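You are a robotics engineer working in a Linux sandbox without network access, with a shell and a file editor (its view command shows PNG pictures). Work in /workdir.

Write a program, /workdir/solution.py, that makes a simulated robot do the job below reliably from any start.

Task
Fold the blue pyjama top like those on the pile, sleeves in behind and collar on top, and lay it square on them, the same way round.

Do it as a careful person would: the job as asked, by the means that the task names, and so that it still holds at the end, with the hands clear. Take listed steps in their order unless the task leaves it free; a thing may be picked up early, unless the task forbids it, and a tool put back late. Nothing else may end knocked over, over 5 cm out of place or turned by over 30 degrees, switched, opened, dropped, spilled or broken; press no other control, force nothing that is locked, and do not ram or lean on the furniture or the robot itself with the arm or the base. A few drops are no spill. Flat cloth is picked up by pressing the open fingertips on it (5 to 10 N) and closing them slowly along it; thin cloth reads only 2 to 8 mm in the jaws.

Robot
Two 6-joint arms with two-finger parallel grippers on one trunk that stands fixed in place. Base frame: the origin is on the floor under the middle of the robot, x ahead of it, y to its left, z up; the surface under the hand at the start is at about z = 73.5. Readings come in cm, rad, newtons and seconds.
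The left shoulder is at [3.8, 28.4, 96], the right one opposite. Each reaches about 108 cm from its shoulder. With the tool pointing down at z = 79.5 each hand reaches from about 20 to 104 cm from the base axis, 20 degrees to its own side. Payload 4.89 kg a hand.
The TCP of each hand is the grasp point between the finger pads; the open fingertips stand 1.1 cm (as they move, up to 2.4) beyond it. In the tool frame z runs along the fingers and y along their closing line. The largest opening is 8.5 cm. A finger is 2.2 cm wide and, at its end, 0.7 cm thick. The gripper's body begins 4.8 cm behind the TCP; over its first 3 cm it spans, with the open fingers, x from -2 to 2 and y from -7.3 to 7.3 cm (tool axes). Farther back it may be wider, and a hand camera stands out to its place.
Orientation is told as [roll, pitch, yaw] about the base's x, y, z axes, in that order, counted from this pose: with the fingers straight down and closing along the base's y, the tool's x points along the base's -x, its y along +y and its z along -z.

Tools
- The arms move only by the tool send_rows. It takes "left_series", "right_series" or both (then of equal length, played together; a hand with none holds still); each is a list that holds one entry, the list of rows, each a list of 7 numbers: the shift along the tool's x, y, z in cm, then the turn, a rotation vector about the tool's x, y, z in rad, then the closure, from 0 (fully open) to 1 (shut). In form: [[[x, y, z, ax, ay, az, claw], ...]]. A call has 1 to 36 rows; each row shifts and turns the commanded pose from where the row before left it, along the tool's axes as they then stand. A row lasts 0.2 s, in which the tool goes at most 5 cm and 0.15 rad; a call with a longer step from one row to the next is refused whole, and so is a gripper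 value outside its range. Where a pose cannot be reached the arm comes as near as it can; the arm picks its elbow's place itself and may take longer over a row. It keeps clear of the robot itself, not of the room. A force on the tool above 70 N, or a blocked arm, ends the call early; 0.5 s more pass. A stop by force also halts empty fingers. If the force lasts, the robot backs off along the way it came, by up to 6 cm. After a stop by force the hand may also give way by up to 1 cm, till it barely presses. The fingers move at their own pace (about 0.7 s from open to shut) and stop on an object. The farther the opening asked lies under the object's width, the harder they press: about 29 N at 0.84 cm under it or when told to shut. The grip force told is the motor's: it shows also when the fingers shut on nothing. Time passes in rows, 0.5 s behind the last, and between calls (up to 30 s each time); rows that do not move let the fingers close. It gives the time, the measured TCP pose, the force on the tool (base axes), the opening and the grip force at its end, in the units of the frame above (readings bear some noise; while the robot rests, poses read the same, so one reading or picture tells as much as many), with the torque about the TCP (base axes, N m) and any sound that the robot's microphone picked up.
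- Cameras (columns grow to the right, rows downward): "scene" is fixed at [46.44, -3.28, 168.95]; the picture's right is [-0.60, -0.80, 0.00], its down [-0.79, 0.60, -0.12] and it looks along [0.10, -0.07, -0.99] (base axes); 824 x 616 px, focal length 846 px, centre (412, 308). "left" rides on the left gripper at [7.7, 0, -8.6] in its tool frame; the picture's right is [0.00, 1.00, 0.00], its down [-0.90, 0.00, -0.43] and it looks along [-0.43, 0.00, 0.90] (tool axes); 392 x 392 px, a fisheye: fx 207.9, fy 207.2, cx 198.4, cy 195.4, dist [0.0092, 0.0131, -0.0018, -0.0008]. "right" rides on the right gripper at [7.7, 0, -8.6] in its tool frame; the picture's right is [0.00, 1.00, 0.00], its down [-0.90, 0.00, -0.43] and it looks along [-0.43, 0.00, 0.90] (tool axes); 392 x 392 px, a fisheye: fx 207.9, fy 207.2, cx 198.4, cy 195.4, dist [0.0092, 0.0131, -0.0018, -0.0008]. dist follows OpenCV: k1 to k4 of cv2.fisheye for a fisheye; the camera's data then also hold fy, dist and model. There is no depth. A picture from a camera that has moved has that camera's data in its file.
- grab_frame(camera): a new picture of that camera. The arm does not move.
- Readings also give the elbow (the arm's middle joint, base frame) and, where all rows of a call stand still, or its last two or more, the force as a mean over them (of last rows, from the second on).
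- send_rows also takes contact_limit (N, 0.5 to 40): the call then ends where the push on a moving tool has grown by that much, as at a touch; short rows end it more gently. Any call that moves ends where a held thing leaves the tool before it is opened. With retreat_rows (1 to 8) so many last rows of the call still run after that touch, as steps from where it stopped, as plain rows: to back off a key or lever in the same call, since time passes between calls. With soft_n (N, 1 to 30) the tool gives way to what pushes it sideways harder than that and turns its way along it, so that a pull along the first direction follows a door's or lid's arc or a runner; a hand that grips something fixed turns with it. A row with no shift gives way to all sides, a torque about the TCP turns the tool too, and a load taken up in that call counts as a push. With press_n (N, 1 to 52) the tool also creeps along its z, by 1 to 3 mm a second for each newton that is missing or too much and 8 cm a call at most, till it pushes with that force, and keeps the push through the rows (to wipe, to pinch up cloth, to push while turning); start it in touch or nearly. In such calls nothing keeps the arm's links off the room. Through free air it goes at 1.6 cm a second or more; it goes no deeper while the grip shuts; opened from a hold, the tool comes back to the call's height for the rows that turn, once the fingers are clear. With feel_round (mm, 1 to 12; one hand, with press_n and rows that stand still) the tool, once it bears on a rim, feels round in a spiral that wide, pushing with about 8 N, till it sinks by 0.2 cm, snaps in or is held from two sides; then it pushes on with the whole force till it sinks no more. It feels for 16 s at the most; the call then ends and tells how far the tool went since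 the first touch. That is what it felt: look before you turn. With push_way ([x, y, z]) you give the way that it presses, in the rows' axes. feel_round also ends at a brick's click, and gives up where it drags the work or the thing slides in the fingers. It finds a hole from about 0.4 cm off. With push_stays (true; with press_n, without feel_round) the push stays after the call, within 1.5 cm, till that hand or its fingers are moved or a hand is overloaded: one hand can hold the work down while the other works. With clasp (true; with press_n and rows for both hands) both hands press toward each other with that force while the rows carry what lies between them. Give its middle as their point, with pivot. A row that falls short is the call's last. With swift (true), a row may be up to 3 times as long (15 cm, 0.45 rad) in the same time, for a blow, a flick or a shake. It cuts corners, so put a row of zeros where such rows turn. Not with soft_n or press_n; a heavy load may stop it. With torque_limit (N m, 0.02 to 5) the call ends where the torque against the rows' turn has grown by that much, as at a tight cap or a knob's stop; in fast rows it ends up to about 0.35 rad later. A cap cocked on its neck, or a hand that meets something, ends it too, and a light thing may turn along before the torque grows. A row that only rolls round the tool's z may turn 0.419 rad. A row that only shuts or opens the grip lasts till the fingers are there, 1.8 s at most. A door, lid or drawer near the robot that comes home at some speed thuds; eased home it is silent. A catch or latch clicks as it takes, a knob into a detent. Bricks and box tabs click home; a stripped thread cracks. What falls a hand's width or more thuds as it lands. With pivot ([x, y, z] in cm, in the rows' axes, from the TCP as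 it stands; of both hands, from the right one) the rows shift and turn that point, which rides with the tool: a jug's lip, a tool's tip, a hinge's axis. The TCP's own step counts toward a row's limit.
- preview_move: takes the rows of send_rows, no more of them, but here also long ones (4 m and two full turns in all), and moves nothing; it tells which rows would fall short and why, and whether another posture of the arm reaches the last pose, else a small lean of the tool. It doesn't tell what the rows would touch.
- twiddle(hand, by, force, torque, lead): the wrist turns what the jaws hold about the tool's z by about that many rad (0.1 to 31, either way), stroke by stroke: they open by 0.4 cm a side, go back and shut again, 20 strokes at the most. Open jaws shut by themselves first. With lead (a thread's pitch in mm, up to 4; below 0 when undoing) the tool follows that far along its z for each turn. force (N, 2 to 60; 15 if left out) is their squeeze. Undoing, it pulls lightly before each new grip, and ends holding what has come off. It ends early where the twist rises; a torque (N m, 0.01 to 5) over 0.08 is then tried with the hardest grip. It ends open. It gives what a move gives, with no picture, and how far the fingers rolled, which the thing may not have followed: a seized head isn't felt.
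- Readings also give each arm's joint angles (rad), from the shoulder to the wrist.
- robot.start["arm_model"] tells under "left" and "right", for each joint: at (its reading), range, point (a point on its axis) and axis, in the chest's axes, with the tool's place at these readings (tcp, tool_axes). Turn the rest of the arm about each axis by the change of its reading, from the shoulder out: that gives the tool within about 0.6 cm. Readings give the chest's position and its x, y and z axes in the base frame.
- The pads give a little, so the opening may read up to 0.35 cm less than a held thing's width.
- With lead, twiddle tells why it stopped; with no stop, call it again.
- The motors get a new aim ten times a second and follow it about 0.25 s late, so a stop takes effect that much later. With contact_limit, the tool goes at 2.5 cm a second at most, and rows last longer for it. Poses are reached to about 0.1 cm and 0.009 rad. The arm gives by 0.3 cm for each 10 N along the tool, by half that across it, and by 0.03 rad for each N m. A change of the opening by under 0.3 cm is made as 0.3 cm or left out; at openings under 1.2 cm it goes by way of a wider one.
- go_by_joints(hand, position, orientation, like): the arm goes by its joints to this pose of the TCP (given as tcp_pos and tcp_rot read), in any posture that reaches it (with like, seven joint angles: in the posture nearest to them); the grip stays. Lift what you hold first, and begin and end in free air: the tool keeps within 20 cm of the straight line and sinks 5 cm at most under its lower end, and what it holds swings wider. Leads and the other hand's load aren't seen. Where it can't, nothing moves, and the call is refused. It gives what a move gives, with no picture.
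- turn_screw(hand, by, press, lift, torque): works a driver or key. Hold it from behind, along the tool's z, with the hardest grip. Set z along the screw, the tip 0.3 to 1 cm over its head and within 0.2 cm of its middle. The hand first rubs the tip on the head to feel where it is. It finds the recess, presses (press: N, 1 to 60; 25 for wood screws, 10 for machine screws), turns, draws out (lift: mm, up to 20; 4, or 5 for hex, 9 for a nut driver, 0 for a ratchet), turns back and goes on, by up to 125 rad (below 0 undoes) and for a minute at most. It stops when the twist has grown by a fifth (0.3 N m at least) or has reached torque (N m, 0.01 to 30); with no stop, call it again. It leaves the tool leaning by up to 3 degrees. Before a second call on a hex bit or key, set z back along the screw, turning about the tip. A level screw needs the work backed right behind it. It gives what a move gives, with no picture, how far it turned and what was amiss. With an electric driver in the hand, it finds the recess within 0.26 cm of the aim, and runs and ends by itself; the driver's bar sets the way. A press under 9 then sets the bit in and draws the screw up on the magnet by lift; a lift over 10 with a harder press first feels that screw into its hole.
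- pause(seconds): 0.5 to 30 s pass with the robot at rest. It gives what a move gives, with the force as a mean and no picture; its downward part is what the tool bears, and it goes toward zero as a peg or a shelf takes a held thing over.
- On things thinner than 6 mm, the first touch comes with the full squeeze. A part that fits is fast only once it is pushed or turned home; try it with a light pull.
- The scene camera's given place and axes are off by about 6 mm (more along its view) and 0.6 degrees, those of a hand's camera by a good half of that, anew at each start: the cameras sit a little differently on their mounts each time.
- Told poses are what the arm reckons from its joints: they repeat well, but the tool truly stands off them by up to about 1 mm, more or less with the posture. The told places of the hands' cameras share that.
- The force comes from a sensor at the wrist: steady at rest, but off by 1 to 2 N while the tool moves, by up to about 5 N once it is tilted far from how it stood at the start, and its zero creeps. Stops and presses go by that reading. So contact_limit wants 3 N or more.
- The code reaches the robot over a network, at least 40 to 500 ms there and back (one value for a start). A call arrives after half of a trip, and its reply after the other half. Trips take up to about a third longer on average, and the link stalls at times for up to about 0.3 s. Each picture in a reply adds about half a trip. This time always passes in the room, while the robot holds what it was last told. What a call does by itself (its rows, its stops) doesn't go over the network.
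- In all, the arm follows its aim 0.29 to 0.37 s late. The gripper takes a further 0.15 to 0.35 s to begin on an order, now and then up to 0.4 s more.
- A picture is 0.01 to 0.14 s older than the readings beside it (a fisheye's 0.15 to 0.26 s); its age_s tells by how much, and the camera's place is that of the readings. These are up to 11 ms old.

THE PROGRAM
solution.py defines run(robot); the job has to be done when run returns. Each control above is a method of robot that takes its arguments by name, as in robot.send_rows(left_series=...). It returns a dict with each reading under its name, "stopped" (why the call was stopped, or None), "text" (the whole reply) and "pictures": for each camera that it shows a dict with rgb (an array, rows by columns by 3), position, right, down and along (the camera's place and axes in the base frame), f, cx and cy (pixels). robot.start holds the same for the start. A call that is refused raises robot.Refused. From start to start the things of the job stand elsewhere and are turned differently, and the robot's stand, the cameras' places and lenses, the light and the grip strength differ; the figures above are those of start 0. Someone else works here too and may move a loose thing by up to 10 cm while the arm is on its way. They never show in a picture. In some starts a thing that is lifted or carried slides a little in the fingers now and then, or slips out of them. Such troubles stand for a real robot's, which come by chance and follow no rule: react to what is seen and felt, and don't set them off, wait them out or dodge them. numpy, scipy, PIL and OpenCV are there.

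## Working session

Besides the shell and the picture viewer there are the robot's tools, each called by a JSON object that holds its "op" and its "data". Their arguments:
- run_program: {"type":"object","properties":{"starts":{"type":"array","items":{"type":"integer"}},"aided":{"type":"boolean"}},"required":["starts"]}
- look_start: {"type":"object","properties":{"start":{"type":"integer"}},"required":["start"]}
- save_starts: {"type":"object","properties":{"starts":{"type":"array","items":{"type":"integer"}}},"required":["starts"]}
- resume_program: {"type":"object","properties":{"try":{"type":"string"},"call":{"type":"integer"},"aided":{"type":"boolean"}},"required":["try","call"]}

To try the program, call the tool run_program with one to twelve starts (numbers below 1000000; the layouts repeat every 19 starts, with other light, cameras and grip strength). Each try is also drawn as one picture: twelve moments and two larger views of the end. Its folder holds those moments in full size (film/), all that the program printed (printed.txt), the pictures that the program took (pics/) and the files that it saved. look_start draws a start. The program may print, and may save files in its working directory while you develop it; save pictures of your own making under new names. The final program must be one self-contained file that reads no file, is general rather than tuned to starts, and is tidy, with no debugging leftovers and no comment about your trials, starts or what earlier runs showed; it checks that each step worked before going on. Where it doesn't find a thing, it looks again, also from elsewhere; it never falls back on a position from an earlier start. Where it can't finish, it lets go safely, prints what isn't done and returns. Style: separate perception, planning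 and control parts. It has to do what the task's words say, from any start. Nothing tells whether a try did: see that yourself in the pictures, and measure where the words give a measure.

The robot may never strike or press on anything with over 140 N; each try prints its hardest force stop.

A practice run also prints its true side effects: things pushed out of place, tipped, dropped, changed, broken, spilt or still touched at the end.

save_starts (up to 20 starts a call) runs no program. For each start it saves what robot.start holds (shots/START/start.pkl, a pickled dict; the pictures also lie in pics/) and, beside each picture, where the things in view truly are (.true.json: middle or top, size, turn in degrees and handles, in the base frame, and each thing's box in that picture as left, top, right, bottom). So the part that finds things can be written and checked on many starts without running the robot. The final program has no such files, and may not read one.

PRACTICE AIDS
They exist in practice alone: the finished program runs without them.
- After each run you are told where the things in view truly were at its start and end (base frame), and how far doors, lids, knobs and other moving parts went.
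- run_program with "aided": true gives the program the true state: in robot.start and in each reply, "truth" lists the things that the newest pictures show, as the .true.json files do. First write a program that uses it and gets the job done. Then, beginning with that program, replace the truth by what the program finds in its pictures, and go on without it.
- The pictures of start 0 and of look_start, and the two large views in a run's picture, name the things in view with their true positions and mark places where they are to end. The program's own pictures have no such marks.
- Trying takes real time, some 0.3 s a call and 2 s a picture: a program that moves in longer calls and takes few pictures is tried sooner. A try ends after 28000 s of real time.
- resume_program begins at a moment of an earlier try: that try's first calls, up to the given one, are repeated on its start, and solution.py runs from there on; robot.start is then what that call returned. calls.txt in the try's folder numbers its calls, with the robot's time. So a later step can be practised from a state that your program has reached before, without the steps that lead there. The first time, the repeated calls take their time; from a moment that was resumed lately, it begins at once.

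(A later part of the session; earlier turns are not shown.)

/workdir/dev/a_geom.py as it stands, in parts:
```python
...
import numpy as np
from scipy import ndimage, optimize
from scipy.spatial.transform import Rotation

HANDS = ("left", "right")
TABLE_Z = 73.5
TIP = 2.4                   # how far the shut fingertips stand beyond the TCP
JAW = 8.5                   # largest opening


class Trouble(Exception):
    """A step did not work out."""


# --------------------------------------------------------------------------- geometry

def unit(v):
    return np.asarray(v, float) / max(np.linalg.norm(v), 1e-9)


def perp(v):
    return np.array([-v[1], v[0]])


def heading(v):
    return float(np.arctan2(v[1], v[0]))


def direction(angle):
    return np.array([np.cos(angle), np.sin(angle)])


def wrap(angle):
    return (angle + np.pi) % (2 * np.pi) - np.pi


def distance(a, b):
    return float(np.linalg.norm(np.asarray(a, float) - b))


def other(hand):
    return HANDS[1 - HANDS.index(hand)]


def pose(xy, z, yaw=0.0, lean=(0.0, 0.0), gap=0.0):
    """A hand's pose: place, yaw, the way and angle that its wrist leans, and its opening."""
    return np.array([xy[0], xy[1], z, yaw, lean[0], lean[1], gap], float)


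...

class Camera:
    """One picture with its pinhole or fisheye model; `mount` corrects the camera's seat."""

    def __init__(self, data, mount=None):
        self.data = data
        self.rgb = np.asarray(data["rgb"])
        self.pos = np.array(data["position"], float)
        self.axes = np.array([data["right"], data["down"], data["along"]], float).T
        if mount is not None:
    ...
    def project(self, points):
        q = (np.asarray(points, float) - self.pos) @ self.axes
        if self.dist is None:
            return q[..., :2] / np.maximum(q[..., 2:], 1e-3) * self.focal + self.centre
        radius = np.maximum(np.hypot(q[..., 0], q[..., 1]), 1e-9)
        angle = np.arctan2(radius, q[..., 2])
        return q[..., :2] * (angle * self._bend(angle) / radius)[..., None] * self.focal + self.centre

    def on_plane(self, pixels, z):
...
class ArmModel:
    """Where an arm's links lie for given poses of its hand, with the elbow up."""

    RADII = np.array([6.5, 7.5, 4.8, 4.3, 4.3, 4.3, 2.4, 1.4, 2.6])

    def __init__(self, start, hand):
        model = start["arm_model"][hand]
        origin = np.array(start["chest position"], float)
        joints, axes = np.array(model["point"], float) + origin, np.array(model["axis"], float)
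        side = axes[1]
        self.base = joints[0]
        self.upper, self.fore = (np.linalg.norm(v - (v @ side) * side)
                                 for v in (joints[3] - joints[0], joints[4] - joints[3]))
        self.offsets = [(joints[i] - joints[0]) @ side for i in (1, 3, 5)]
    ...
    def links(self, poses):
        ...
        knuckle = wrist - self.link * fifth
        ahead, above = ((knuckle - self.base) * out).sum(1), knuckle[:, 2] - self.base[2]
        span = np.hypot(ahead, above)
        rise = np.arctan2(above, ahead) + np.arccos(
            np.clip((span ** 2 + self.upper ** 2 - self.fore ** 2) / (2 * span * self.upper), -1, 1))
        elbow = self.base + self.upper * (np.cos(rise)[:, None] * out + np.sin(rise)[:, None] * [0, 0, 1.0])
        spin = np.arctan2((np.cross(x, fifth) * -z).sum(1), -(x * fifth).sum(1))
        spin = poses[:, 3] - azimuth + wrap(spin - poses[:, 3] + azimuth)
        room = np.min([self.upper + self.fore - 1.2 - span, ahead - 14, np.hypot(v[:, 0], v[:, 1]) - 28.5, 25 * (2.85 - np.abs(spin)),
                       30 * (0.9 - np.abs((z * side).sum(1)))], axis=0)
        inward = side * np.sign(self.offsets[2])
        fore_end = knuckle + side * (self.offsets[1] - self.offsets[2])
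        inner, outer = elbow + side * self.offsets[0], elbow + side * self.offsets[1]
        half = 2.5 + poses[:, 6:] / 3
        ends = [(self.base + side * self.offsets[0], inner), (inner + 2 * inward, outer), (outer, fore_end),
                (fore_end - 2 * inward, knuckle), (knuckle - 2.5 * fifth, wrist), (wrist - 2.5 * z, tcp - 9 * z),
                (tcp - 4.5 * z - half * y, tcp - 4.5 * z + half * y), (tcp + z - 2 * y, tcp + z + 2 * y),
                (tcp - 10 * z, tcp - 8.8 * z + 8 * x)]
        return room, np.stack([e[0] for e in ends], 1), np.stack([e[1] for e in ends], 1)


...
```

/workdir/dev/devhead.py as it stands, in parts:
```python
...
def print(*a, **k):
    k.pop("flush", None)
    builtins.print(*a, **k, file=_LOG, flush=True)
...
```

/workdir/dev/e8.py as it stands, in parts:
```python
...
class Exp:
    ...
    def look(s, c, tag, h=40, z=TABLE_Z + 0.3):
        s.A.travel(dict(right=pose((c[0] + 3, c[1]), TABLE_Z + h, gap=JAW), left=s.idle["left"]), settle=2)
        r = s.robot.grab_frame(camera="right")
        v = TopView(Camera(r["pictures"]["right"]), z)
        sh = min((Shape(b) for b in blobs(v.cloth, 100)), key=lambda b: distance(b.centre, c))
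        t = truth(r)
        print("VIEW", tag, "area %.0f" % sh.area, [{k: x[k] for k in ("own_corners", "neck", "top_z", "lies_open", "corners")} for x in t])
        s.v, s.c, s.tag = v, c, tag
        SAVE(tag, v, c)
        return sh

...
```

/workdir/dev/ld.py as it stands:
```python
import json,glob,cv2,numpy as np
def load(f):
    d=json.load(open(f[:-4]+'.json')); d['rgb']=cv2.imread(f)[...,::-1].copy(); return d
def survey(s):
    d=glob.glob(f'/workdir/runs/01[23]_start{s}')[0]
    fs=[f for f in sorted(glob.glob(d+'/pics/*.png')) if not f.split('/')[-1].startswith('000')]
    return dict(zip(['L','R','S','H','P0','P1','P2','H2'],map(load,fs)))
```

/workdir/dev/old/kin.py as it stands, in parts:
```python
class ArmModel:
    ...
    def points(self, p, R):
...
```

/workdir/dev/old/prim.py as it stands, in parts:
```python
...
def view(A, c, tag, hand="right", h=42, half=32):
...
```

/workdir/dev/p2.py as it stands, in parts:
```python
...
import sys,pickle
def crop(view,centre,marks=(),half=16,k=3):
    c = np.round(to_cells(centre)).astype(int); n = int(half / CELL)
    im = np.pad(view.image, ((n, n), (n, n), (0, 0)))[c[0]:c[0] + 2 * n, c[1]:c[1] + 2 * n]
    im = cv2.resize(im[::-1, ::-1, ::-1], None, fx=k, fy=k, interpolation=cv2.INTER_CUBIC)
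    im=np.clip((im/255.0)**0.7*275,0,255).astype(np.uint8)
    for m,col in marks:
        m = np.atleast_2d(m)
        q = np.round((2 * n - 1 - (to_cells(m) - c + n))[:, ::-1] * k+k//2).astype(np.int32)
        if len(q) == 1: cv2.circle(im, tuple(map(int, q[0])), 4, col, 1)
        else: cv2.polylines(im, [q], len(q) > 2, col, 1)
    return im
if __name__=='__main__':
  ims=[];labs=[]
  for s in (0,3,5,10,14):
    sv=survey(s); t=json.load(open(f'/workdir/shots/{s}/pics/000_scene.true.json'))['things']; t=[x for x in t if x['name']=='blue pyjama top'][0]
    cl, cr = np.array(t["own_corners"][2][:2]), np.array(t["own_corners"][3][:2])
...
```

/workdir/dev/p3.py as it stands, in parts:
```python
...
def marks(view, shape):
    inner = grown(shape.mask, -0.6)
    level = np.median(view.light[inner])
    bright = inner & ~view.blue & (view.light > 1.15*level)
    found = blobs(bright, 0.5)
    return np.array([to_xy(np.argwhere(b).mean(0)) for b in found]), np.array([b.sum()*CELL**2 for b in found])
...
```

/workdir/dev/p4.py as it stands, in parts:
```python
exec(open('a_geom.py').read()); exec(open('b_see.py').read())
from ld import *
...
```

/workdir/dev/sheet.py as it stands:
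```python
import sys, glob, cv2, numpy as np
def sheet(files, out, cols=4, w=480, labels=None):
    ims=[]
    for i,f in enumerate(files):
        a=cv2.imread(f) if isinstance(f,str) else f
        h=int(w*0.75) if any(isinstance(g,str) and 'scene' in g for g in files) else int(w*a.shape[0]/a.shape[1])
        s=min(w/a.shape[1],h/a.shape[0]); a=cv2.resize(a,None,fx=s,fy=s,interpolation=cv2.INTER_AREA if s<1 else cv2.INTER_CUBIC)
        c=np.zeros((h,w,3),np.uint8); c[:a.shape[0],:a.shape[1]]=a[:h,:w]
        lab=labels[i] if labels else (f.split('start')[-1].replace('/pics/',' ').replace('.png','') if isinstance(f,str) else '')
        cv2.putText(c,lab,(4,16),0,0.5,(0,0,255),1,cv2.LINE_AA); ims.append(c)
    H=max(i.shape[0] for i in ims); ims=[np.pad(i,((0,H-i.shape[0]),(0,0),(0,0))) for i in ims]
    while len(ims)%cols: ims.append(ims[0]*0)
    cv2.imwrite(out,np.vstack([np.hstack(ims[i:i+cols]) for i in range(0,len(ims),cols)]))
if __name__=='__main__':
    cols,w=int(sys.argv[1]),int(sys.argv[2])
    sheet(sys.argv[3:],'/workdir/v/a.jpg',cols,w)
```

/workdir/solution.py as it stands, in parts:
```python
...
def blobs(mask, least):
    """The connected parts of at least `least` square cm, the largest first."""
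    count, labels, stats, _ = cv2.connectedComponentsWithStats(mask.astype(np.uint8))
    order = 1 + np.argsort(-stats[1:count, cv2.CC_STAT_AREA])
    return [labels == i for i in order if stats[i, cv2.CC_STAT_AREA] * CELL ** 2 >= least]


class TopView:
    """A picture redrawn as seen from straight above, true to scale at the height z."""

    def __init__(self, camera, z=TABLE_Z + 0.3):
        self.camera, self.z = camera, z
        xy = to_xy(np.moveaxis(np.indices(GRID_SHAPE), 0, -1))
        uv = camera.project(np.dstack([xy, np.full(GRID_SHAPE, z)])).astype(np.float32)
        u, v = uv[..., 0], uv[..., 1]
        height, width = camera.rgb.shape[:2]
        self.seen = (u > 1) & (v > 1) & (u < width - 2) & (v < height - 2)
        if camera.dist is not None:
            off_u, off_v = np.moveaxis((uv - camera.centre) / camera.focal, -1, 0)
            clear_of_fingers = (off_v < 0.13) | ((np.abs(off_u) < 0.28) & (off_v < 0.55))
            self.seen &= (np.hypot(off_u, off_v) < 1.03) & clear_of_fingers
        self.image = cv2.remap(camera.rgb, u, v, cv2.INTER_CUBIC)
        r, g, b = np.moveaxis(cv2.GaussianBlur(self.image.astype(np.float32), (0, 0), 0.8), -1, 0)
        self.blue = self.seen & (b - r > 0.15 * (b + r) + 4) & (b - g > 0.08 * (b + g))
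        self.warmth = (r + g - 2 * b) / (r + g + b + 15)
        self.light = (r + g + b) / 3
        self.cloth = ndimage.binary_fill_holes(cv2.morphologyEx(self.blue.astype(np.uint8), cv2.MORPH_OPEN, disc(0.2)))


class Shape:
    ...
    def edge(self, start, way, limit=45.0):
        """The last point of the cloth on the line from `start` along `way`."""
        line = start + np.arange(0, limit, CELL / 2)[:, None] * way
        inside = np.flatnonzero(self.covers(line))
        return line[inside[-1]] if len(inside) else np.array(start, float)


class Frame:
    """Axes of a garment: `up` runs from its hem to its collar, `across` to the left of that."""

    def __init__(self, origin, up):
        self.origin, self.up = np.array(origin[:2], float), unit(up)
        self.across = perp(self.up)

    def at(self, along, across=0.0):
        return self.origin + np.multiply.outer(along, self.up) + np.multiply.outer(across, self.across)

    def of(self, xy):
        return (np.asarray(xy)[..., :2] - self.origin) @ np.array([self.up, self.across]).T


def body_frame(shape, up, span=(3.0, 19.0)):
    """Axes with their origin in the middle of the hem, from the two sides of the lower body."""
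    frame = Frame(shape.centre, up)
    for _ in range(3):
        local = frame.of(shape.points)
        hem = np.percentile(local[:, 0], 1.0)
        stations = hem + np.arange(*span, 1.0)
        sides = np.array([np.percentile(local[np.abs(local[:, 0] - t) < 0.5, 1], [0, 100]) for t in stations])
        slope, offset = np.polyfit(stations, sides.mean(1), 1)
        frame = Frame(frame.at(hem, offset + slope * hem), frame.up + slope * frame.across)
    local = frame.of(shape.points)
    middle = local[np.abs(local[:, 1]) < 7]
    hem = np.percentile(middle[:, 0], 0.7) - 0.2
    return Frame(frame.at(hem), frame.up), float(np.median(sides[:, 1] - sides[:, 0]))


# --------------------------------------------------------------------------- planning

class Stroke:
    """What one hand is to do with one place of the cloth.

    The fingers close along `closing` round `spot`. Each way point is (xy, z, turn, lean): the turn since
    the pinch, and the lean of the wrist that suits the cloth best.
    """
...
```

View /workdir/v/a.jpg

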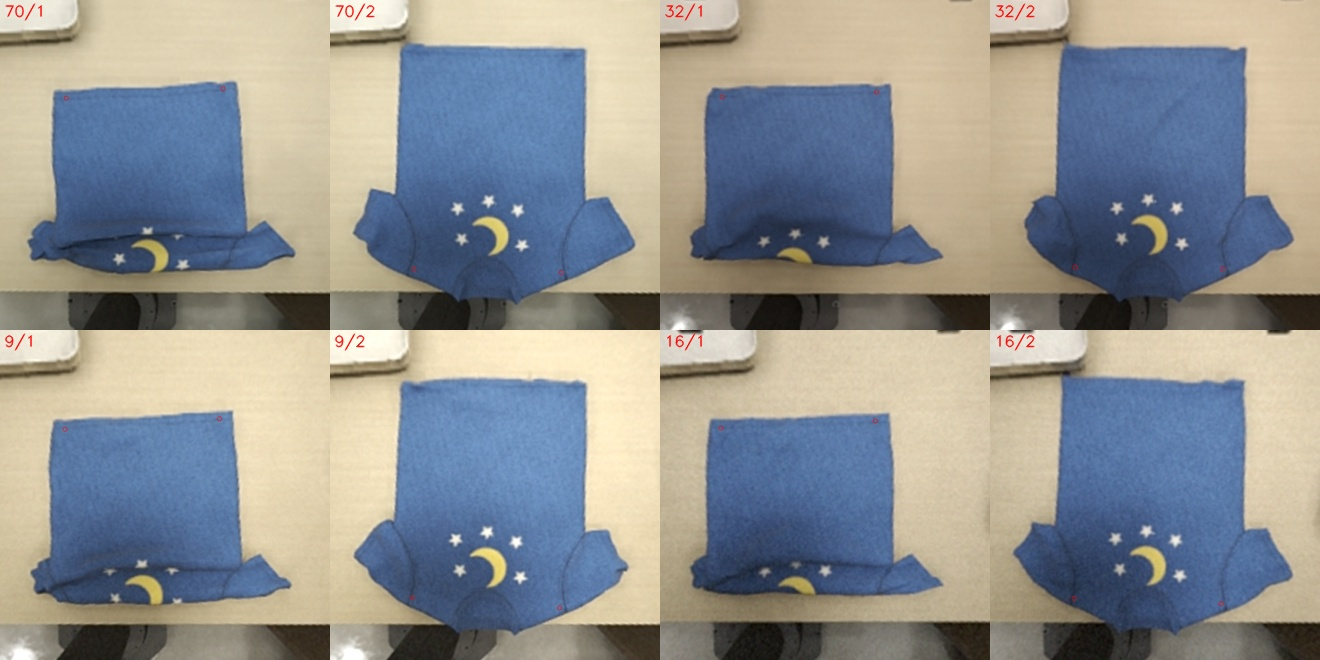

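```bash
cd /workdir/dev; mkdir -p old/v1; cp a_geom.py b_see.py c_plan.py d_ctl.py e8.py t3.py old/v1/; 
python3 - <<'E'
s=open('a_geom.py').read()
s=s.replace('''from scipy import ndimage, optimize
from scipy.spatial.transform import Rotation
''','''from scipy import ndimage, optimize
from scipy.spatial import ConvexHull
from scipy.spatial.transform import Rotation
''')
s=s.replace('''JAW = 8.5                   # largest opening


class Trouble(Exception):
    """A step did not work out."""
''','''JAW = 8.5                   # largest opening
TOUCH_Z = TABLE_Z + TIP     # height of the TCP with the shut fingertips on the table
UPRIGHT = np.zeros(2)       # no lean of the wrist

# Half the outline of the top as it lies flat: (from the hem toward the collar, from the middle line).
PATTERN = np.array([(0, 15.3), (25, 15.8), (25, 19.8), (32.3, 23.6), (37.5, 15.8), (41, 7), (42.7, 5.2), (41.9, 0)])
PATTERN = np.vstack([PATTERN, PATTERN[-2::-1] * [1, -1]])
TOP_LENGTH, BODY_WIDTH = PATTERN[:, 0].max(), 2 * PATTERN[0, 1]


class Trouble(Exception):
    """A step did not work out."""


class Missed(Trouble):
    """The cloth was not taken up, so the step can be tried again."""


class Spoilt(Trouble):
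    """The cloth slipped or came to lie badly, so it has to be spread anew."""
''')
s=s.replace('''def other(hand):
    return HANDS[1 - HANDS.index(hand)]


''','''def excess(value):
    return np.maximum(value, 0.0)


def rim(polygon, pieces=6):
    """Points along the sides of a polygon."""
    share = np.arange(pieces)[:, None, None] / pieces
    return (polygon * (1 - share) + np.roll(polygon, 1, axis=0) * share).reshape(-1, 2)


''')
s=s.replace("def pose(xy, z, yaw=0.0, lean=(0.0, 0.0), gap=0.0):","def pose(xy, z, yaw=0.0, lean=UPRIGHT, gap=0.0):")
s=s.replace('''class Camera:''','''class Frame:
    """Axes on the table: `up` runs from a garment's hem to its collar, `across` to the left of that."""

    def __init__(self, origin, up):
        self.origin, self.up = np.array(origin[:2], float), unit(up)
        self.across = perp(self.up)

    def at(self, along, across=0.0):
        return self.origin + np.multiply.outer(along, self.up) + np.multiply.outer(across, self.across)

    def of(self, xy):
        return (np.asarray(xy)[..., :2] - self.origin) @ np.array([self.up, self.across]).T

    def rectangle(self, length, width):
        return self.at(np.array([0, 0, length, length]), np.array([-1, 1, 1, -1]) * width / 2)

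    def turned(self, angle, about):
        """The frame turned about the point that lies `about` cm up from its origin."""
        up = direction(heading(self.up) + angle)
        return Frame(self.at(about) - about * up, up)


class Block:
    """An upright obstacle on a convex ground plan."""

    def __init__(self, polygon, top):
        self.sides, self.top = ConvexHull(polygon).equations, top

    def beside(self, xy):
        return (xy @ self.sides[:, :2].T + self.sides[:, 2]).max(-1)

    def gap(self, points):
        out, over = self.beside(points[..., :2]), points[..., 2] - self.top
        return np.hypot(excess(out), excess(over)) - excess(-np.maximum(out, over))


class Camera:''')
s=s.replace('''        half = 2.5 + poses[:, 6:] / 3
''','''        body, tips = (2.3 + poses[:, 6:] / 4) * y, excess(poses[:, 6:] / 2 - 0.3) * y
''')
s=s.replace("(tcp - 4.5 * z - half * y, tcp - 4.5 * z + half * y), (tcp + z - 2 * y, tcp + z + 2 * y),","(tcp - 6 * z - body, tcp - 6 * z + body), (tcp + z - tips - 0.01 * x, tcp + z + tips),")
s=s.replace('''    RADII = np.array([6.5, 7.5, 4.8, 4.3, 4.3, 4.3, 2.4, 1.4, 2.6])
''','''    RADII = np.array([6.5, 7.5, 4.8, 4.3, 4.3, 4.3, 2.4, 1.4, 2.6])
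    FINGERS = 7
''')
s=s.replace('''        room = np.min([self.upper + self.fore - 1.2 - span, ahead - 14, np.hypot(v[:, 0], v[:, 1]) - 28.5, 25 * (2.85 - np.abs(spin)),
                       30 * (0.9 - np.abs((z * side).sum(1)))], axis=0)''','''        room = np.min([self.upper + self.fore - 1.2 - span, ahead - 14, np.hypot(v[:, 0], v[:, 1]) - 28.5,
                       25 * (2.85 - np.abs(spin)), 30 * (0.9 - np.abs((z * side).sum(1)))], axis=0)''')
open('a_geom.py','w').write(s)
E
cat > b_see.py <<'E'


# --------------------------------------------------------------------------- perception

CELL = 0.2
GRID_ORIGIN = np.array([6.0, -124.0])
GRID_SHAPE = (570, 880)


def to_cells(xy):
    return (np.asarray(xy, float)[..., :2] - GRID_ORIGIN) / CELL


def to_xy(cells):
    return np.asarray(cells, float) * CELL + GRID_ORIGIN


def area(mask):
    return float(mask.sum()) * CELL ** 2


def grown(mask, by):
    size = 2 * int(round(abs(by) / CELL)) + 1
    operation = cv2.dilate if by > 0 else cv2.erode
    return operation(mask.astype(np.uint8), cv2.getStructuringElement(cv2.MORPH_ELLIPSE, (size, size))) > 0


def opened(mask, radius):
    return grown(grown(mask, -radius), radius)


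def filled(polygon):
    mask = np.zeros(GRID_SHAPE, np.uint8)
    cv2.fillPoly(mask, [np.round(to_cells(polygon)[:, ::-1] * 16).astype(np.int32)], 1, shift=4)
    return mask > 0


def blobs(mask, least):
    """The connected parts of at least `least` square cm, the largest first."""
    count, labels, stats, _ = cv2.connectedComponentsWithStats(mask.astype(np.uint8))
    order = 1 + np.argsort(-stats[1:count, cv2.CC_STAT_AREA])
    return [labels == i for i in order if stats[i, cv2.CC_STAT_AREA] * CELL ** 2 >= least]


def bounding_box(points):
    return cv2.boxPoints(cv2.minAreaRect(points.astype(np.float32))).astype(float)


class TopView:
    """A picture redrawn as seen from straight above, true to scale at the height z."""

    def __init__(self, camera, z, jaws_open=True):
        self.camera, self.z = camera, z
        xy = to_xy(np.moveaxis(np.indices(GRID_SHAPE), 0, -1))
        uv = camera.project(np.dstack([xy, np.full(GRID_SHAPE, z)])).astype(np.float32)
        u, v = uv[..., 0], uv[..., 1]
        height, width = camera.rgb.shape[:2]
        off_u, off_v = np.moveaxis((uv - camera.centre) / camera.focal, -1, 0)
        clear_of_fingers = (off_v < 0.13) | (jaws_open & (np.abs(off_u) < 0.28) & (off_v < 0.55))
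        self.seen = (u > 1) & (v > 1) & (u < width - 2) & (v < height - 2)
        self.seen &= (np.hypot(off_u, off_v) < 1.03) & clear_of_fingers
        self.image = cv2.remap(camera.rgb, u, v, cv2.INTER_CUBIC).astype(np.float32)
        r, g, b = np.moveaxis(cv2.GaussianBlur(self.image, (0, 0), 0.8), -1, 0)
        self.light = (r + g + b) / 3
        self.blue = self.seen & (b - r > 0.15 * (b + r) + 4) & (b - g > 0.08 * (b + g))
        self.cloth = ndimage.binary_fill_holes(opened(self.blue, 0.2))

    def shapes(self, within=True):
        return [Shape(mask, self) for mask in blobs(self.cloth & within, 90)]

    def surface(self):
        """The bare table round the cloth in view, and whatever is paler than that."""
        logs = np.log(cv2.GaussianBlur(self.image, (0, 0), 2.5) + 4)
        tint = logs - logs.mean(-1, keepdims=True)
        around = grown(self.cloth, 9) & ~grown(self.cloth, 3) & self.seen
        if not around.any():
            return around, around
        tint -= np.median(tint[around], axis=0)
        slope = np.sqrt(sum((d ** 2).sum(-1) for d in np.gradient(logs, CELL, axis=(0, 1))))
        even = opened(self.seen & (slope < 0.07) & (np.linalg.norm(tint, axis=-1) < 0.11), 1.0)
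        bare = max(blobs(even, 100) or [even], key=lambda part: (part & around).sum())
        bright = self.light > 0.6 * np.median(self.light[around])
        return bare, opened(self.seen & bright & (tint[..., 2] - tint[..., 0] > 0.1) & ~grown(self.cloth, 2), 0.6)


class Shape:
    """The outline of a piece of cloth, and the print that shows on it."""

    def __init__(self, mask, view):
        self.mask, self.area = mask, area(mask)
        self.points = to_xy(np.argwhere(mask))
        self.centre = self.points.mean(0)
        contours = cv2.findContours(mask.astype(np.uint8), cv2.RETR_EXTERNAL, cv2.CHAIN_APPROX_NONE)[0]
        self.outline = to_xy(max(contours, key=len)[:, 0, ::-1])
        self.whole = not (grown(mask, 0.6) & ~view.seen).any()
        printed = grown(mask, -0.6) & ~view.blue & (view.light > 1.15 * np.median(view.light[mask]))
        self.marks = [to_xy(np.argwhere(part)) for part in blobs(printed, 0.6)]

    def mark_places(self):
        return np.array([mark.mean(0) for mark in self.marks])

    def covers(self, xy):
        cells = np.moveaxis(to_cells(xy), -1, 0)
        return ndimage.map_coordinates(self.mask.astype(np.uint8), cells, order=0) > 0

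    def farthest(self, way):
        return self.outline[np.argmax(self.outline @ way)]

    def edge(self, start, way):
        """The last point of the cloth on the line from `start` along `way`."""
        line = start + np.arange(0, 45, CELL / 2)[:, None] * way
        inside = np.flatnonzero(self.covers(line))
        if not len(inside):
            raise Spoilt("the cloth does not lie where its edge should be")
        return line[inside[-1]]

    def corners(self):
        """The outward corners, each with the longer of its two sides and the way inward from that side."""
        polygon = cv2.approxPolyDP(self.outline.astype(np.float32)[:, None], 0.7, True)[:, 0].astype(float)
        if cv2.contourArea(polygon.astype(np.float32), True) < 0:
            polygon = polygon[::-1]
        found = []
        for before, corner, after in zip(np.roll(polygon, 1, axis=0), polygon, np.roll(polygon, -1, axis=0)):
            back, on = before - corner, after - corner
            if perp(on) @ back > 0:
                longer = (on, perp(unit(on))) if on @ on > back @ back else (back, -perp(unit(back)))
                found.append((corner, *longer))
        return found


class Garment:
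    """A top's axes and measures, flat or folded. The origin is the middle of its lower edge."""

    def __init__(self, shape, up, straight):
        """`straight` tells how far up from the lower edge its two sides run parallel."""
        self.shape, self.frame = shape, Frame(shape.centre, up)
        stations = np.arange(2.5, straight, 1.0)
        for _ in range(3):
            self.frame = Frame(self.frame.at(np.percentile(self.frame.of(shape.points)[:, 0], 1.0)), self.frame.up)
            slope, offset = np.polyfit(stations, self.sides(stations).mean(1), 1)
            self.frame = Frame(self.frame.at(0.0, offset), self.frame.up + slope * self.frame.across)
        self.width = float(np.median(np.ptp(self.sides(stations), axis=1)))
        columns = self._extents(np.linspace(-0.33, 0.33, 9) * self.width, 1)
        self.frame = Frame(self.frame.at(np.median(columns[:, 0])), self.frame.up)
        self.length = float(self.frame.of(shape.points)[:, 0].max())

    def _extents(self, stations, axis):
        local = self.frame.of(self.shape.points)
        slices = [local[np.abs(local[:, axis] - station) < 0.3, 1 - axis] for station in stations]
        return np.array([(s.min(), s.max()) if len(s) else (0.0, 0.0) for s in slices])

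    def sides(self, stations):
        """Where its right and its left edge lie at each station."""
        return self._extents(stations, 0)

    def sleeve_tip(self, side):
        local = self.frame.of(self.shape.outline)
        upper = local[local[:, 0] > 0.55 * self.length]
        return upper[np.argmax(upper @ [0.3, side])]

    def flatness(self):
        """How much of the flat pattern it shares, from 0 to 1."""
        pattern = filled(self.frame.at(*PATTERN.T))
        return area(pattern & self.shape.mask) / area(pattern | self.shape.mask)


class Table:
    """The edges of the table and the ground plans of the things on it."""

    def __init__(self, cameras):
        views = [TopView(camera, TABLE_Z) for camera in cameras]
        bare = np.any([view.surface()[0] for view in views], axis=0)
        if area(bare) < 2500:
            raise Trouble("the table was not found")
        self.near, self.far = self._limits(bare, 0)
        self.right, self.left = self._limits(bare, 1)
        self.top = filled(self.ground_plan(0.0))
        pale = np.any([TopView(camera, TABLE_Z + 2.5).surface()[1] for camera in cameras], axis=0)
        inside = filled(self.ground_plan(-2.0))
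        self.things = [bounding_box(to_xy(np.argwhere(part))) for part in blobs(pale & inside & ~bare, 60)]

    @staticmethod
    def _limits(bare, axis):
        lines = [np.flatnonzero(line) for line in (bare.T if axis == 0 else bare)]
        ends = np.array([(line[0], line[-1]) for line in lines if len(line) > 100]) * CELL + GRID_ORIGIN[axis]
        return float(np.percentile(ends[:, 0], 35)) - 1.0, float(np.percentile(ends[:, 1], 65)) + 1.0

    def ground_plan(self, margin):
        low, high = np.array([self.near, self.right]) - margin, np.array([self.far, self.left]) + margin
        return np.array([low, (high[0], low[1]), high, (low[0], high[1])])


def collar_way(shape):
    """The side of a folded top on which the stars leave the moon open."""
    moon = np.array(cv2.minEnclosingCircle(shape.marks[0].astype(np.float32))[0])
    box = bounding_box(shape.outline)
    sides = [unit(side) for side in box - np.roll(box, 1, axis=0)]
    return max(sides, key=lambda side: side @ (moon - shape.mark_places()[1:].mean(0)))


def looks_folded(shape):
    box = cv2.contourArea(bounding_box(shape.outline).astype(np.float32))
    return len(shape.marks) >= 4 and shape.area > 0.8 * box and 250 < shape.area < 650


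def triangulate(cameras, shapes, z):
    """From views of one print out of several sides: the camera's seat error and the print's height."""
    first = shapes[0].mark_places()
    pixels = []
    for camera, shape in zip(cameras, shapes):
        places = shape.mark_places()
        places = places[np.linalg.norm(first[:, None] - places, axis=-1).argmin(1)]
        pixels.append(camera.project(np.column_stack([places, np.full(len(places), z)])))

    def misfit(guess):
        places = np.array([Camera(c.data, guess[:6]).on_plane(p, guess[6])[:, :2] for c, p in zip(cameras, pixels)])
        return np.r_[(places - np.median(places, axis=0)).ravel() / 0.05, guess[:3] / 0.25, guess[3:6] / 0.005]

    best = optimize.least_squares(misfit, np.r_[np.zeros(6), z], x_scale=[1, 1, 1, 0.02, 0.02, 0.02, 1], loss="soft_l1").x
    return best[:6], float(best[6])


def outermost_corners(shape):
    """Two corners that stand out of a heap and lie far apart, as (spot, closing way) to pinch them by."""
    core = opened(shape.mask, 5.0)
    standing_out = ndimage.distance_transform_edt(~core) * CELL if core.any() else np.zeros(GRID_SHAPE)
    corners = shape.corners()
    merits = [0.5 * min(standing_out[tuple(np.round(to_cells(corner)).astype(int))], 6.0)
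              + 0.2 * min(np.linalg.norm(side), 8.0) for corner, side, _ in corners]
    pairs = sorted(itertools.combinations(range(len(corners)), 2),
                   key=lambda p: -distance(corners[p[0]][0], corners[p[1]][0]) - merits[p[0]] - merits[p[1]])
    grips = [(corner + 3.2 * unit(side) + 1.5 * inward, unit(side)) for corner, side, inward in corners]
    return [(grips[i], grips[j]) for i, j in pairs]


def find_hem(shape, expected=None):
    """The frame at the straight, square end of the body and its two corners (left first), or None."""
    best, found = 0.86, None
    for angle in np.arange(36) * np.pi / 18:
        up = direction(angle)
        left, right = (shape.farthest(side * perp(up) - up) for side in (1, -1))
        width = distance(left, right)
        if not BODY_WIDTH - 5 < width < BODY_WIDTH + 3:
            continue
        frame = Frame((left + right) / 2, -perp(left - right))
        along, across = frame.of(shape.points).T
        inside = ((along > 0) & (along < 12) & (np.abs(across) < width / 2)).sum() * CELL ** 2
        outside = (along < 12).sum() * CELL ** 2 - inside
        score = inside / (12 * width + outside)
        if expected is not None and frame.up @ expected > 0.85:
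            score += 0.08
        if score > best:
            best, found = score, (frame, left, right)
    return found


def has_moved(shape, view, spot):
    """Whether a fresh view shows other cloth round `spot` than the shape had there."""
    ring = spot + 4.5 * np.array([direction(a) for a in np.arange(12) * np.pi / 6])
    window = filled(ring) & view.seen
    return area(window & opened(view.cloth ^ shape.mask, 0.6)) > 0.3 * area(window)
E
cat > p5.py <<'E'
exec(open('a_geom.py').read()); exec(open('b_see.py').read())
from ld import *
import time
np.set_printoptions(precision=1,suppress=True,linewidth=200)
LAY={0:(39,34),1:(29,24),2:(29,34),3:(29,24),4:(24,19),5:(34,29),6:(19,34),7:(29,14),8:(34,19),9:(24,29),10:(19,34),11:(34,29),12:(39,34),13:(29,34),14:(19,34),15:(39,14),16:(29,24),17:(39,34),18:(39,4)}
for s in range(19):
    sv=survey(s); t0=time.time()
    T=Table([Camera(sv[k]) for k in 'LR']); n,l=LAY[s]
    F=Frame((n+54.7,l-20),direction(np.radians(4)))
    out=f'{s} near {T.near-n:.1f} far {T.far-n:.1f} left {T.left-l:.1f} right {T.right:.0f} '+str([(F.of(b).min(0),F.of(b).max(0)) for b in T.things]).replace('array','')
    if 'H2' in sv:
        t=json.load(open(f'/workdir/shots/{s}/pics/000_scene.true.json'))['things']; t=[x for x in t if x['name']=='blue pyjama top'][0]
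        cl, cr = np.array(t["own_corners"][2][:2]), np.array(t["own_corners"][3][:2])
        G = Frame(cl, direction(heading(cl - cr) - 0.64))
        pl, pr = G.at(-1.6, 0.9), cr + 2.0 * G.up - 1.0 * G.across
        for k in('H','H2'):
            sh=min(TopView(Camera(sv[k]),73.8).shapes(),key=lambda b:distance(b.centre,t['centre'][:2]))
            a,b=sorted(outermost_corners(sh)[0],key=lambda g:distance(g[0],pl))
            out+=f' | {G.of(a[0])-G.of(pl)} {np.degrees(wrap(2*(heading(a[1])-heading(G.up)))/2):.0f} {G.of(b[0])-G.of(pr)} {np.degrees(wrap(2*(heading(b[1])-heading(G.up)-2.57))/2):.0f}'
    print(out,'%.1fs'%(time.time()-t0))
E
python3 p5.py
```

```text
0 near -0.8 far 68.4 left -0.6 right -110 [(([-11.5, -16.1]), ([12.7, 13.4]))] | [0.4 0.4] -9 [ 2.5 -2. ] -2 | [-0.1 -0.4] -10 [0.1 0.7] 68 1.8s
1 near 0.2 far 55.2 left -1.8 right -118 [(([-14.1, -17.9]), ([-0.4, 17.1]))] | [ 0.5 -0.4] -10 [ 1.1 -1.4] -6 | [0.6 0.1] -11 [ 2.2 -1.6] -6 1.6s
2 near -0.4 far 68.2 left -1.6 right -96 [(([-14.1, -18.4]), ([12.6, 17.3]))] | [ 0.4 -0.1] -16 [1.  0.7] 61 | [ 0.1 -0.2] -15 [ 2.2 -2.7] -2 1.4s
3 near -0.2 far 55.6 left -1.6 right -119 [(([-13.9, -17.9]), ([ 0. , 17.2]))] | [ 0.5 -0.4] -13 [ 0.5 -1. ] -10 | [ 0.5 -0.4] -8 [ 1.1 -1.3] -8 1.5s
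4 near -0.2 far 60.6 left -1.2 right -125 [(([-14.7, -17.6]), ([ 5.1, 17.7]))] | [0.1 0. ] -10 [ 0.4 -0.4] -9 | [ 0.8 -0.7] -11 [ 1.2 -1.6] -7 1.5s
5 near -0.4 far 68.0 left -1.4 right -99 [(([-14.7, -18.1]), ([12.4, 17.5]))] | [ 0.1 -0.3] -7 [0.7 0.4] 68 | [-0.  -0.4] -9 [0.9 0.7] 66 1.5s
6 near 0.0 far 66.6 left -2.2 right -109 [(([-13.1, -17.7]), ([10.8, 16.6]))] | [ 0.4 -0. ] -12 [ 1.6 -1.9] -5 | [0.2 0.1] -15 [1.  0.9] 60 1.5s
7 near 0.0 far 69.2 left -1.0 right -113 [(([-13.7, -18.8]), ([13.7, 17.8]))] 0.9s
8 near 0.0 far 67.4 left -1.4 right -116 [(([-14. , -16.7]), ([11.8, 17.5]))] | [ 0.2 -0. ] -13 [ 3.  -2.9] 1 | [0.6 0.1] -13 [ 1.1 -0.9] -6 1.5s
9 near 0.0 far 68.6 left -1.4 right -100 [(([-14.3, -18.4]), ([13. , 17.5]))] | [ 0.4 -0.5] -10 [1.  0.7] 62 | [ 0.4 -0.5] -10 [ 2.2 -2.6] -4 1.2s
10 near 0.4 far 66.4 left -0.6 right -96 [(([-12.6, -16. ]), ([10.4, 18. ]))] | [-0.1  0.2] -7 [0.2 1.6] 76 | [ 0.1 -0.4] -11 [1.3 0.5] 65 1.1s
11 near -0.2 far 68.2 left -1.8 right -113 [(([-13.9, -18.8]), ([12.6, 17. ]))] | [ 1.  -0.6] -13 [ 1.5 -1.3] -7 | [0.2 0.3] -11 [ 1.5 -1.5] -7 1.2s
12 near -0.4 far 66.2 left -1.2 right -108 [(([-12.7, -16.6]), ([10.4, 13.2]))] | [0.3 0. ] -10 [ 1.  -0.9] -7 | [ 0.1 -0.1] -9 [0.6 1.1] 73 1.4s
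13 near -0.4 far 67.8 left -1.4 right -105 [(([-14.1, -17.9]), ([12.2, 17.5]))] | [ 0.4 -0.1] -11 [ 0.6 -0.6] -10 | [0.4 0.1] -10 [ 1.  -1.4] -8 1.6s
14 near 0.4 far 66.8 left -2.4 right -97 [(([-13. , -17.4]), ([10.9, 16.2]))] | [ 0.1 -1.1] -12 [ 0.5 -1.3] -9 | [ 0.7 -0.1] -9 [ 0.8 -0.6] -10 1.6s
15 near 0.2 far 69.7 left -1.4 right -125 [(([-12.5, -13.3]), ([14.2, 17.4]))] 1.2s
16 near 0.0 far 67.2 left -1.6 right -108 [(([-14.1, -18.5]), ([11.6, 17.3]))] | [ 1.  -0.2] -10 [1.1 0.9] 64 | [0.3 0. ] -10 [ 1.  -0.7] -11 1.5s
17 near 0.2 far 69.0 left -1.6 right -94 [(([-11.9, -16.8]), ([13.3, 13.8]))] 0.9s
18 near -0.2 far 69.0 left -0.8 right -125 [(([-12.6,  -3.3]), ([13.4, 16.6]))] 0.9s
```

```bash
cd /workdir/dev; cat > p6.py <<'E'
exec(open('a_geom.py').read()); exec(open('b_see.py').read())
from ld import *
from sheet import sheet
src=open('p2.py').read(); exec(src[src.index('def crop'):src.index("if __name__")])
import sys
ims=[];labs=[]
for s in (0,1,2,3,4,5,6,8,9,10,11,12,13,14,16):
  for k in sys.argv[1:]:
    sv=survey(s); v=TopView(Camera(sv[k]),73.8)
    sh=max([b for b in v.shapes() if not looks_folded(b) and b.centre[1]<20],key=lambda b:b.area)
    m=[(c[0],(0,255,255)) for c in sh.corners()]+[(g[0]+np.outer([-1.8,1.8],g[1]),(0,0,255)) for g in outermost_corners(sh)[0]]
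    ims.append(crop(v,sh.centre,m,half=14,k=2));labs.append(f'{s}{k}')
sheet(ims,'/workdir/v/a.jpg',5,280,labs)
E
python3 p6.py H2
```

```text
<string>:5: RuntimeWarning: invalid value encountered in power
<string>:5: RuntimeWarning: invalid value encountered in cast
```

View /workdir/v/a.jpg

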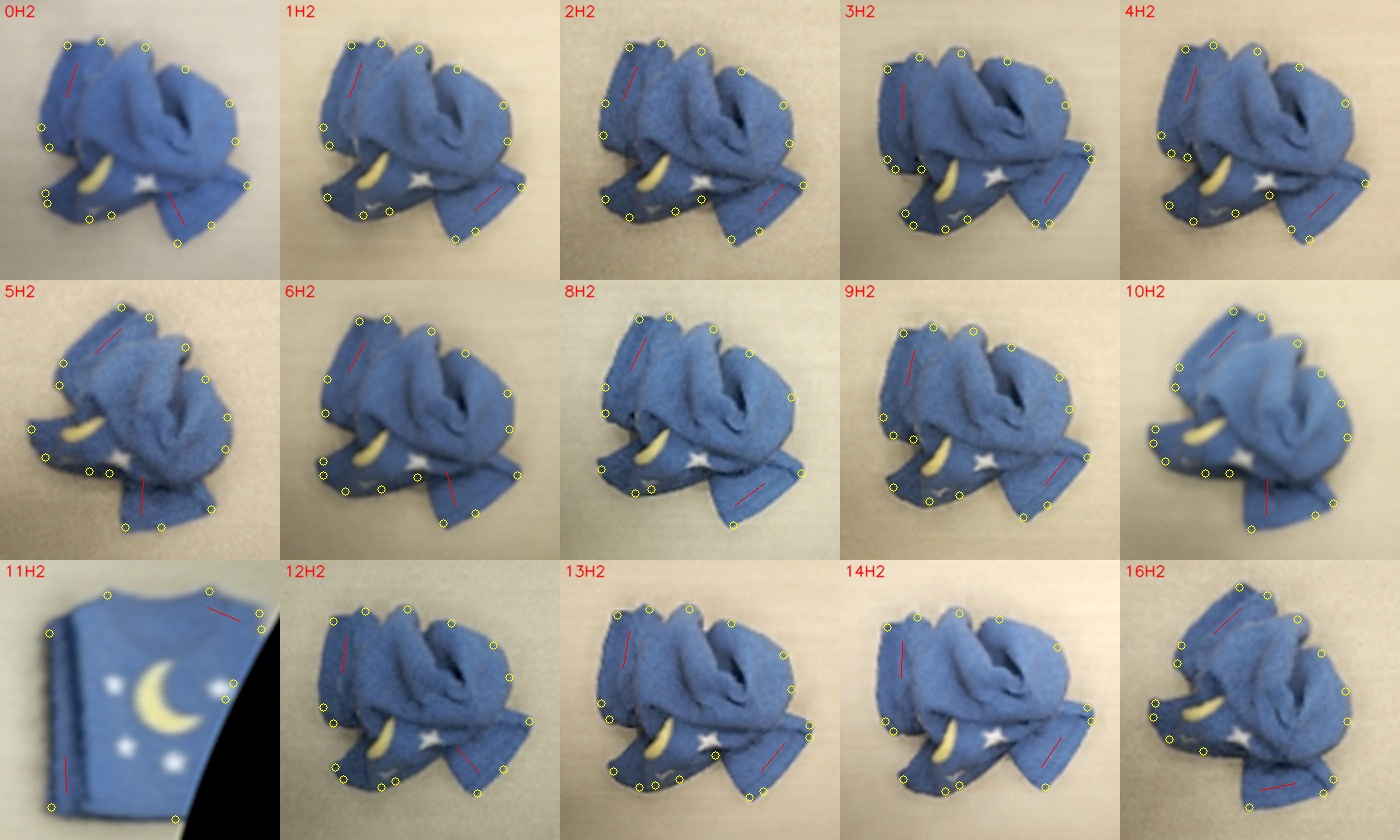

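```bash
cd /workdir/dev; python3 - <<'E'
s=open('b_see.py').read()
a=s.index('    def corners(self):'); b=s.index('class Garment:')
s=s[:a]+'''    def corners(self):
        """The outward corners, each with the ways along its two sides."""
        line = ndimage.gaussian_filter1d(self.outline, 1.5, axis=0, mode="wrap")
        if cv2.contourArea(line.astype(np.float32), True) < 0:
            line = line[::-1]
        back, on = line - np.roll(line, 9, axis=0), np.roll(line, -9, axis=0) - line
        turn = wrap(np.arctan2(on[:, 1], on[:, 0]) - np.arctan2(back[:, 1], back[:, 0]))
        peaks = np.flatnonzero((turn > 0.6) & (turn == ndimage.maximum_filter1d(turn, 13, mode="wrap")))
        return [(line[i], unit(line[(i + 22) % len(line)] - line[i]), unit(line[i - 22] - line[i])) for i in peaks]


'''+s[b:]
a=s.index('def outermost_corners'); b=s.index('def find_hem')
s=s[:a]+'''def loose_corners(shape):
    """Places beside the corners of crumpled cloth where both fingertips bear on it.

    Each is given as (corner, spot, closing way, how far it lies out from the bulk).
    """
    bulk = opened(shape.mask, 5.5)
    out = ndimage.distance_transform_edt(~bulk) * CELL if bulk.any() else np.full(GRID_SHAPE, 5.0)
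    found = []
    for corner, on, back in shape.corners():
        options = []
        for way, inward in ((on, perp(on)), (back, -perp(back))):
            spot = corner + 3.1 * way + 1.3 * inward
            fingers = spot + np.outer([-1.6, 1.6], way)
            free = np.minimum(out[tuple(np.round(to_cells(fingers)).astype(int).T)], 5.0)
            options.append((corner, spot, way, float(np.where(shape.covers(fingers), free, -3.0).mean())))
        found.append(max(options, key=lambda option: option[3]))
    return found


def outermost_pairs(shape):
    """Pairs of loose corners, those that lie far apart and far out first."""
    pairs = itertools.combinations(loose_corners(shape), 2)
    return sorted(pairs, key=lambda pair: -distance(pair[0][0], pair[1][0]) - pair[0][3] - pair[1][3])


'''+s[b:]
open('b_see.py','w').write(s)
s=open('p6.py').read()
s=s.replace("(g[0]+np.outer([-1.8,1.8],g[1]),(0,0,255)) for g in outermost_corners(sh)[0]]","(g[1]+np.outer([-1.8,1.8],g[2]),(0,0,255)) for g in outermost_pairs(sh)[0]]; print(s,k,[round(distance(p[0][0],p[1][0])+p[0][3]+p[1][3],1) for p in outermost_pairs(sh)[:3]],end='; ')").replace("not looks_folded(b)","b.whole and not looks_folded(b)").replace("(im/255.0)","np.abs(im/255.0)")
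open('p6.py','w').write(s)
E
sed -i 's/(im\/255.0)\*\*0.7/np.abs(im\/255.0)**0.7/' p2.py; sed -i "s/,5,280,labs/,6,230,labs/" p6.py; python3 p6.py H H2
```

```text
0 H [25.7, 25.1, 25.0]; 0 H2 [24.8, 24.2, 24.2]; 1 H [32.1, 32.0, 31.3]; 1 H2 [26.3, 25.7, 25.7]; 2 H [32.1, 32.0, 31.2]; 2 H2 [32.1, 32.0, 31.1]; 3 H [26.0, 25.6, 25.4]; 3 H2 [26.5, 25.9, 25.8]; 4 H [32.1, 31.8, 31.2]; 4 H2 [32.4, 32.0, 31.4]; 5 H [27.7, 27.5, 27.3]; 5 H2 [31.9, 31.8, 30.9]; 6 H [32.3, 32.1, 31.3]; 6 H2 [31.9, 31.7, 31.1]; 8 H [25.8, 25.2, 24.8]; 8 H2 [25.3, 24.7, 24.4]; 9 H [32.1, 31.9, 31.3]; 9 H2 [26.3, 26.0, 25.9]; 10 H [25.7, 25.1, 25.1]; 10 H2 [31.6, 31.5, 30.8]; 11 H [25.4, 24.9, 24.8]; 11 H2 [24.3, 23.7, 23.7]; 12 H [24.9, 24.5, 24.4]; 12 H2 [25.2, 24.7, 24.7]; 13 H [24.3, 23.9, 23.8]; 13 H2 [27.6, 27.4, 27.3]; 14 H [26.3, 25.8, 25.6]; 14 H2 [26.2, 25.7, 25.5]; 16 H [32.3, 32.0, 31.4]; 16 H2 [26.1, 25.4, 25.3]; 
```

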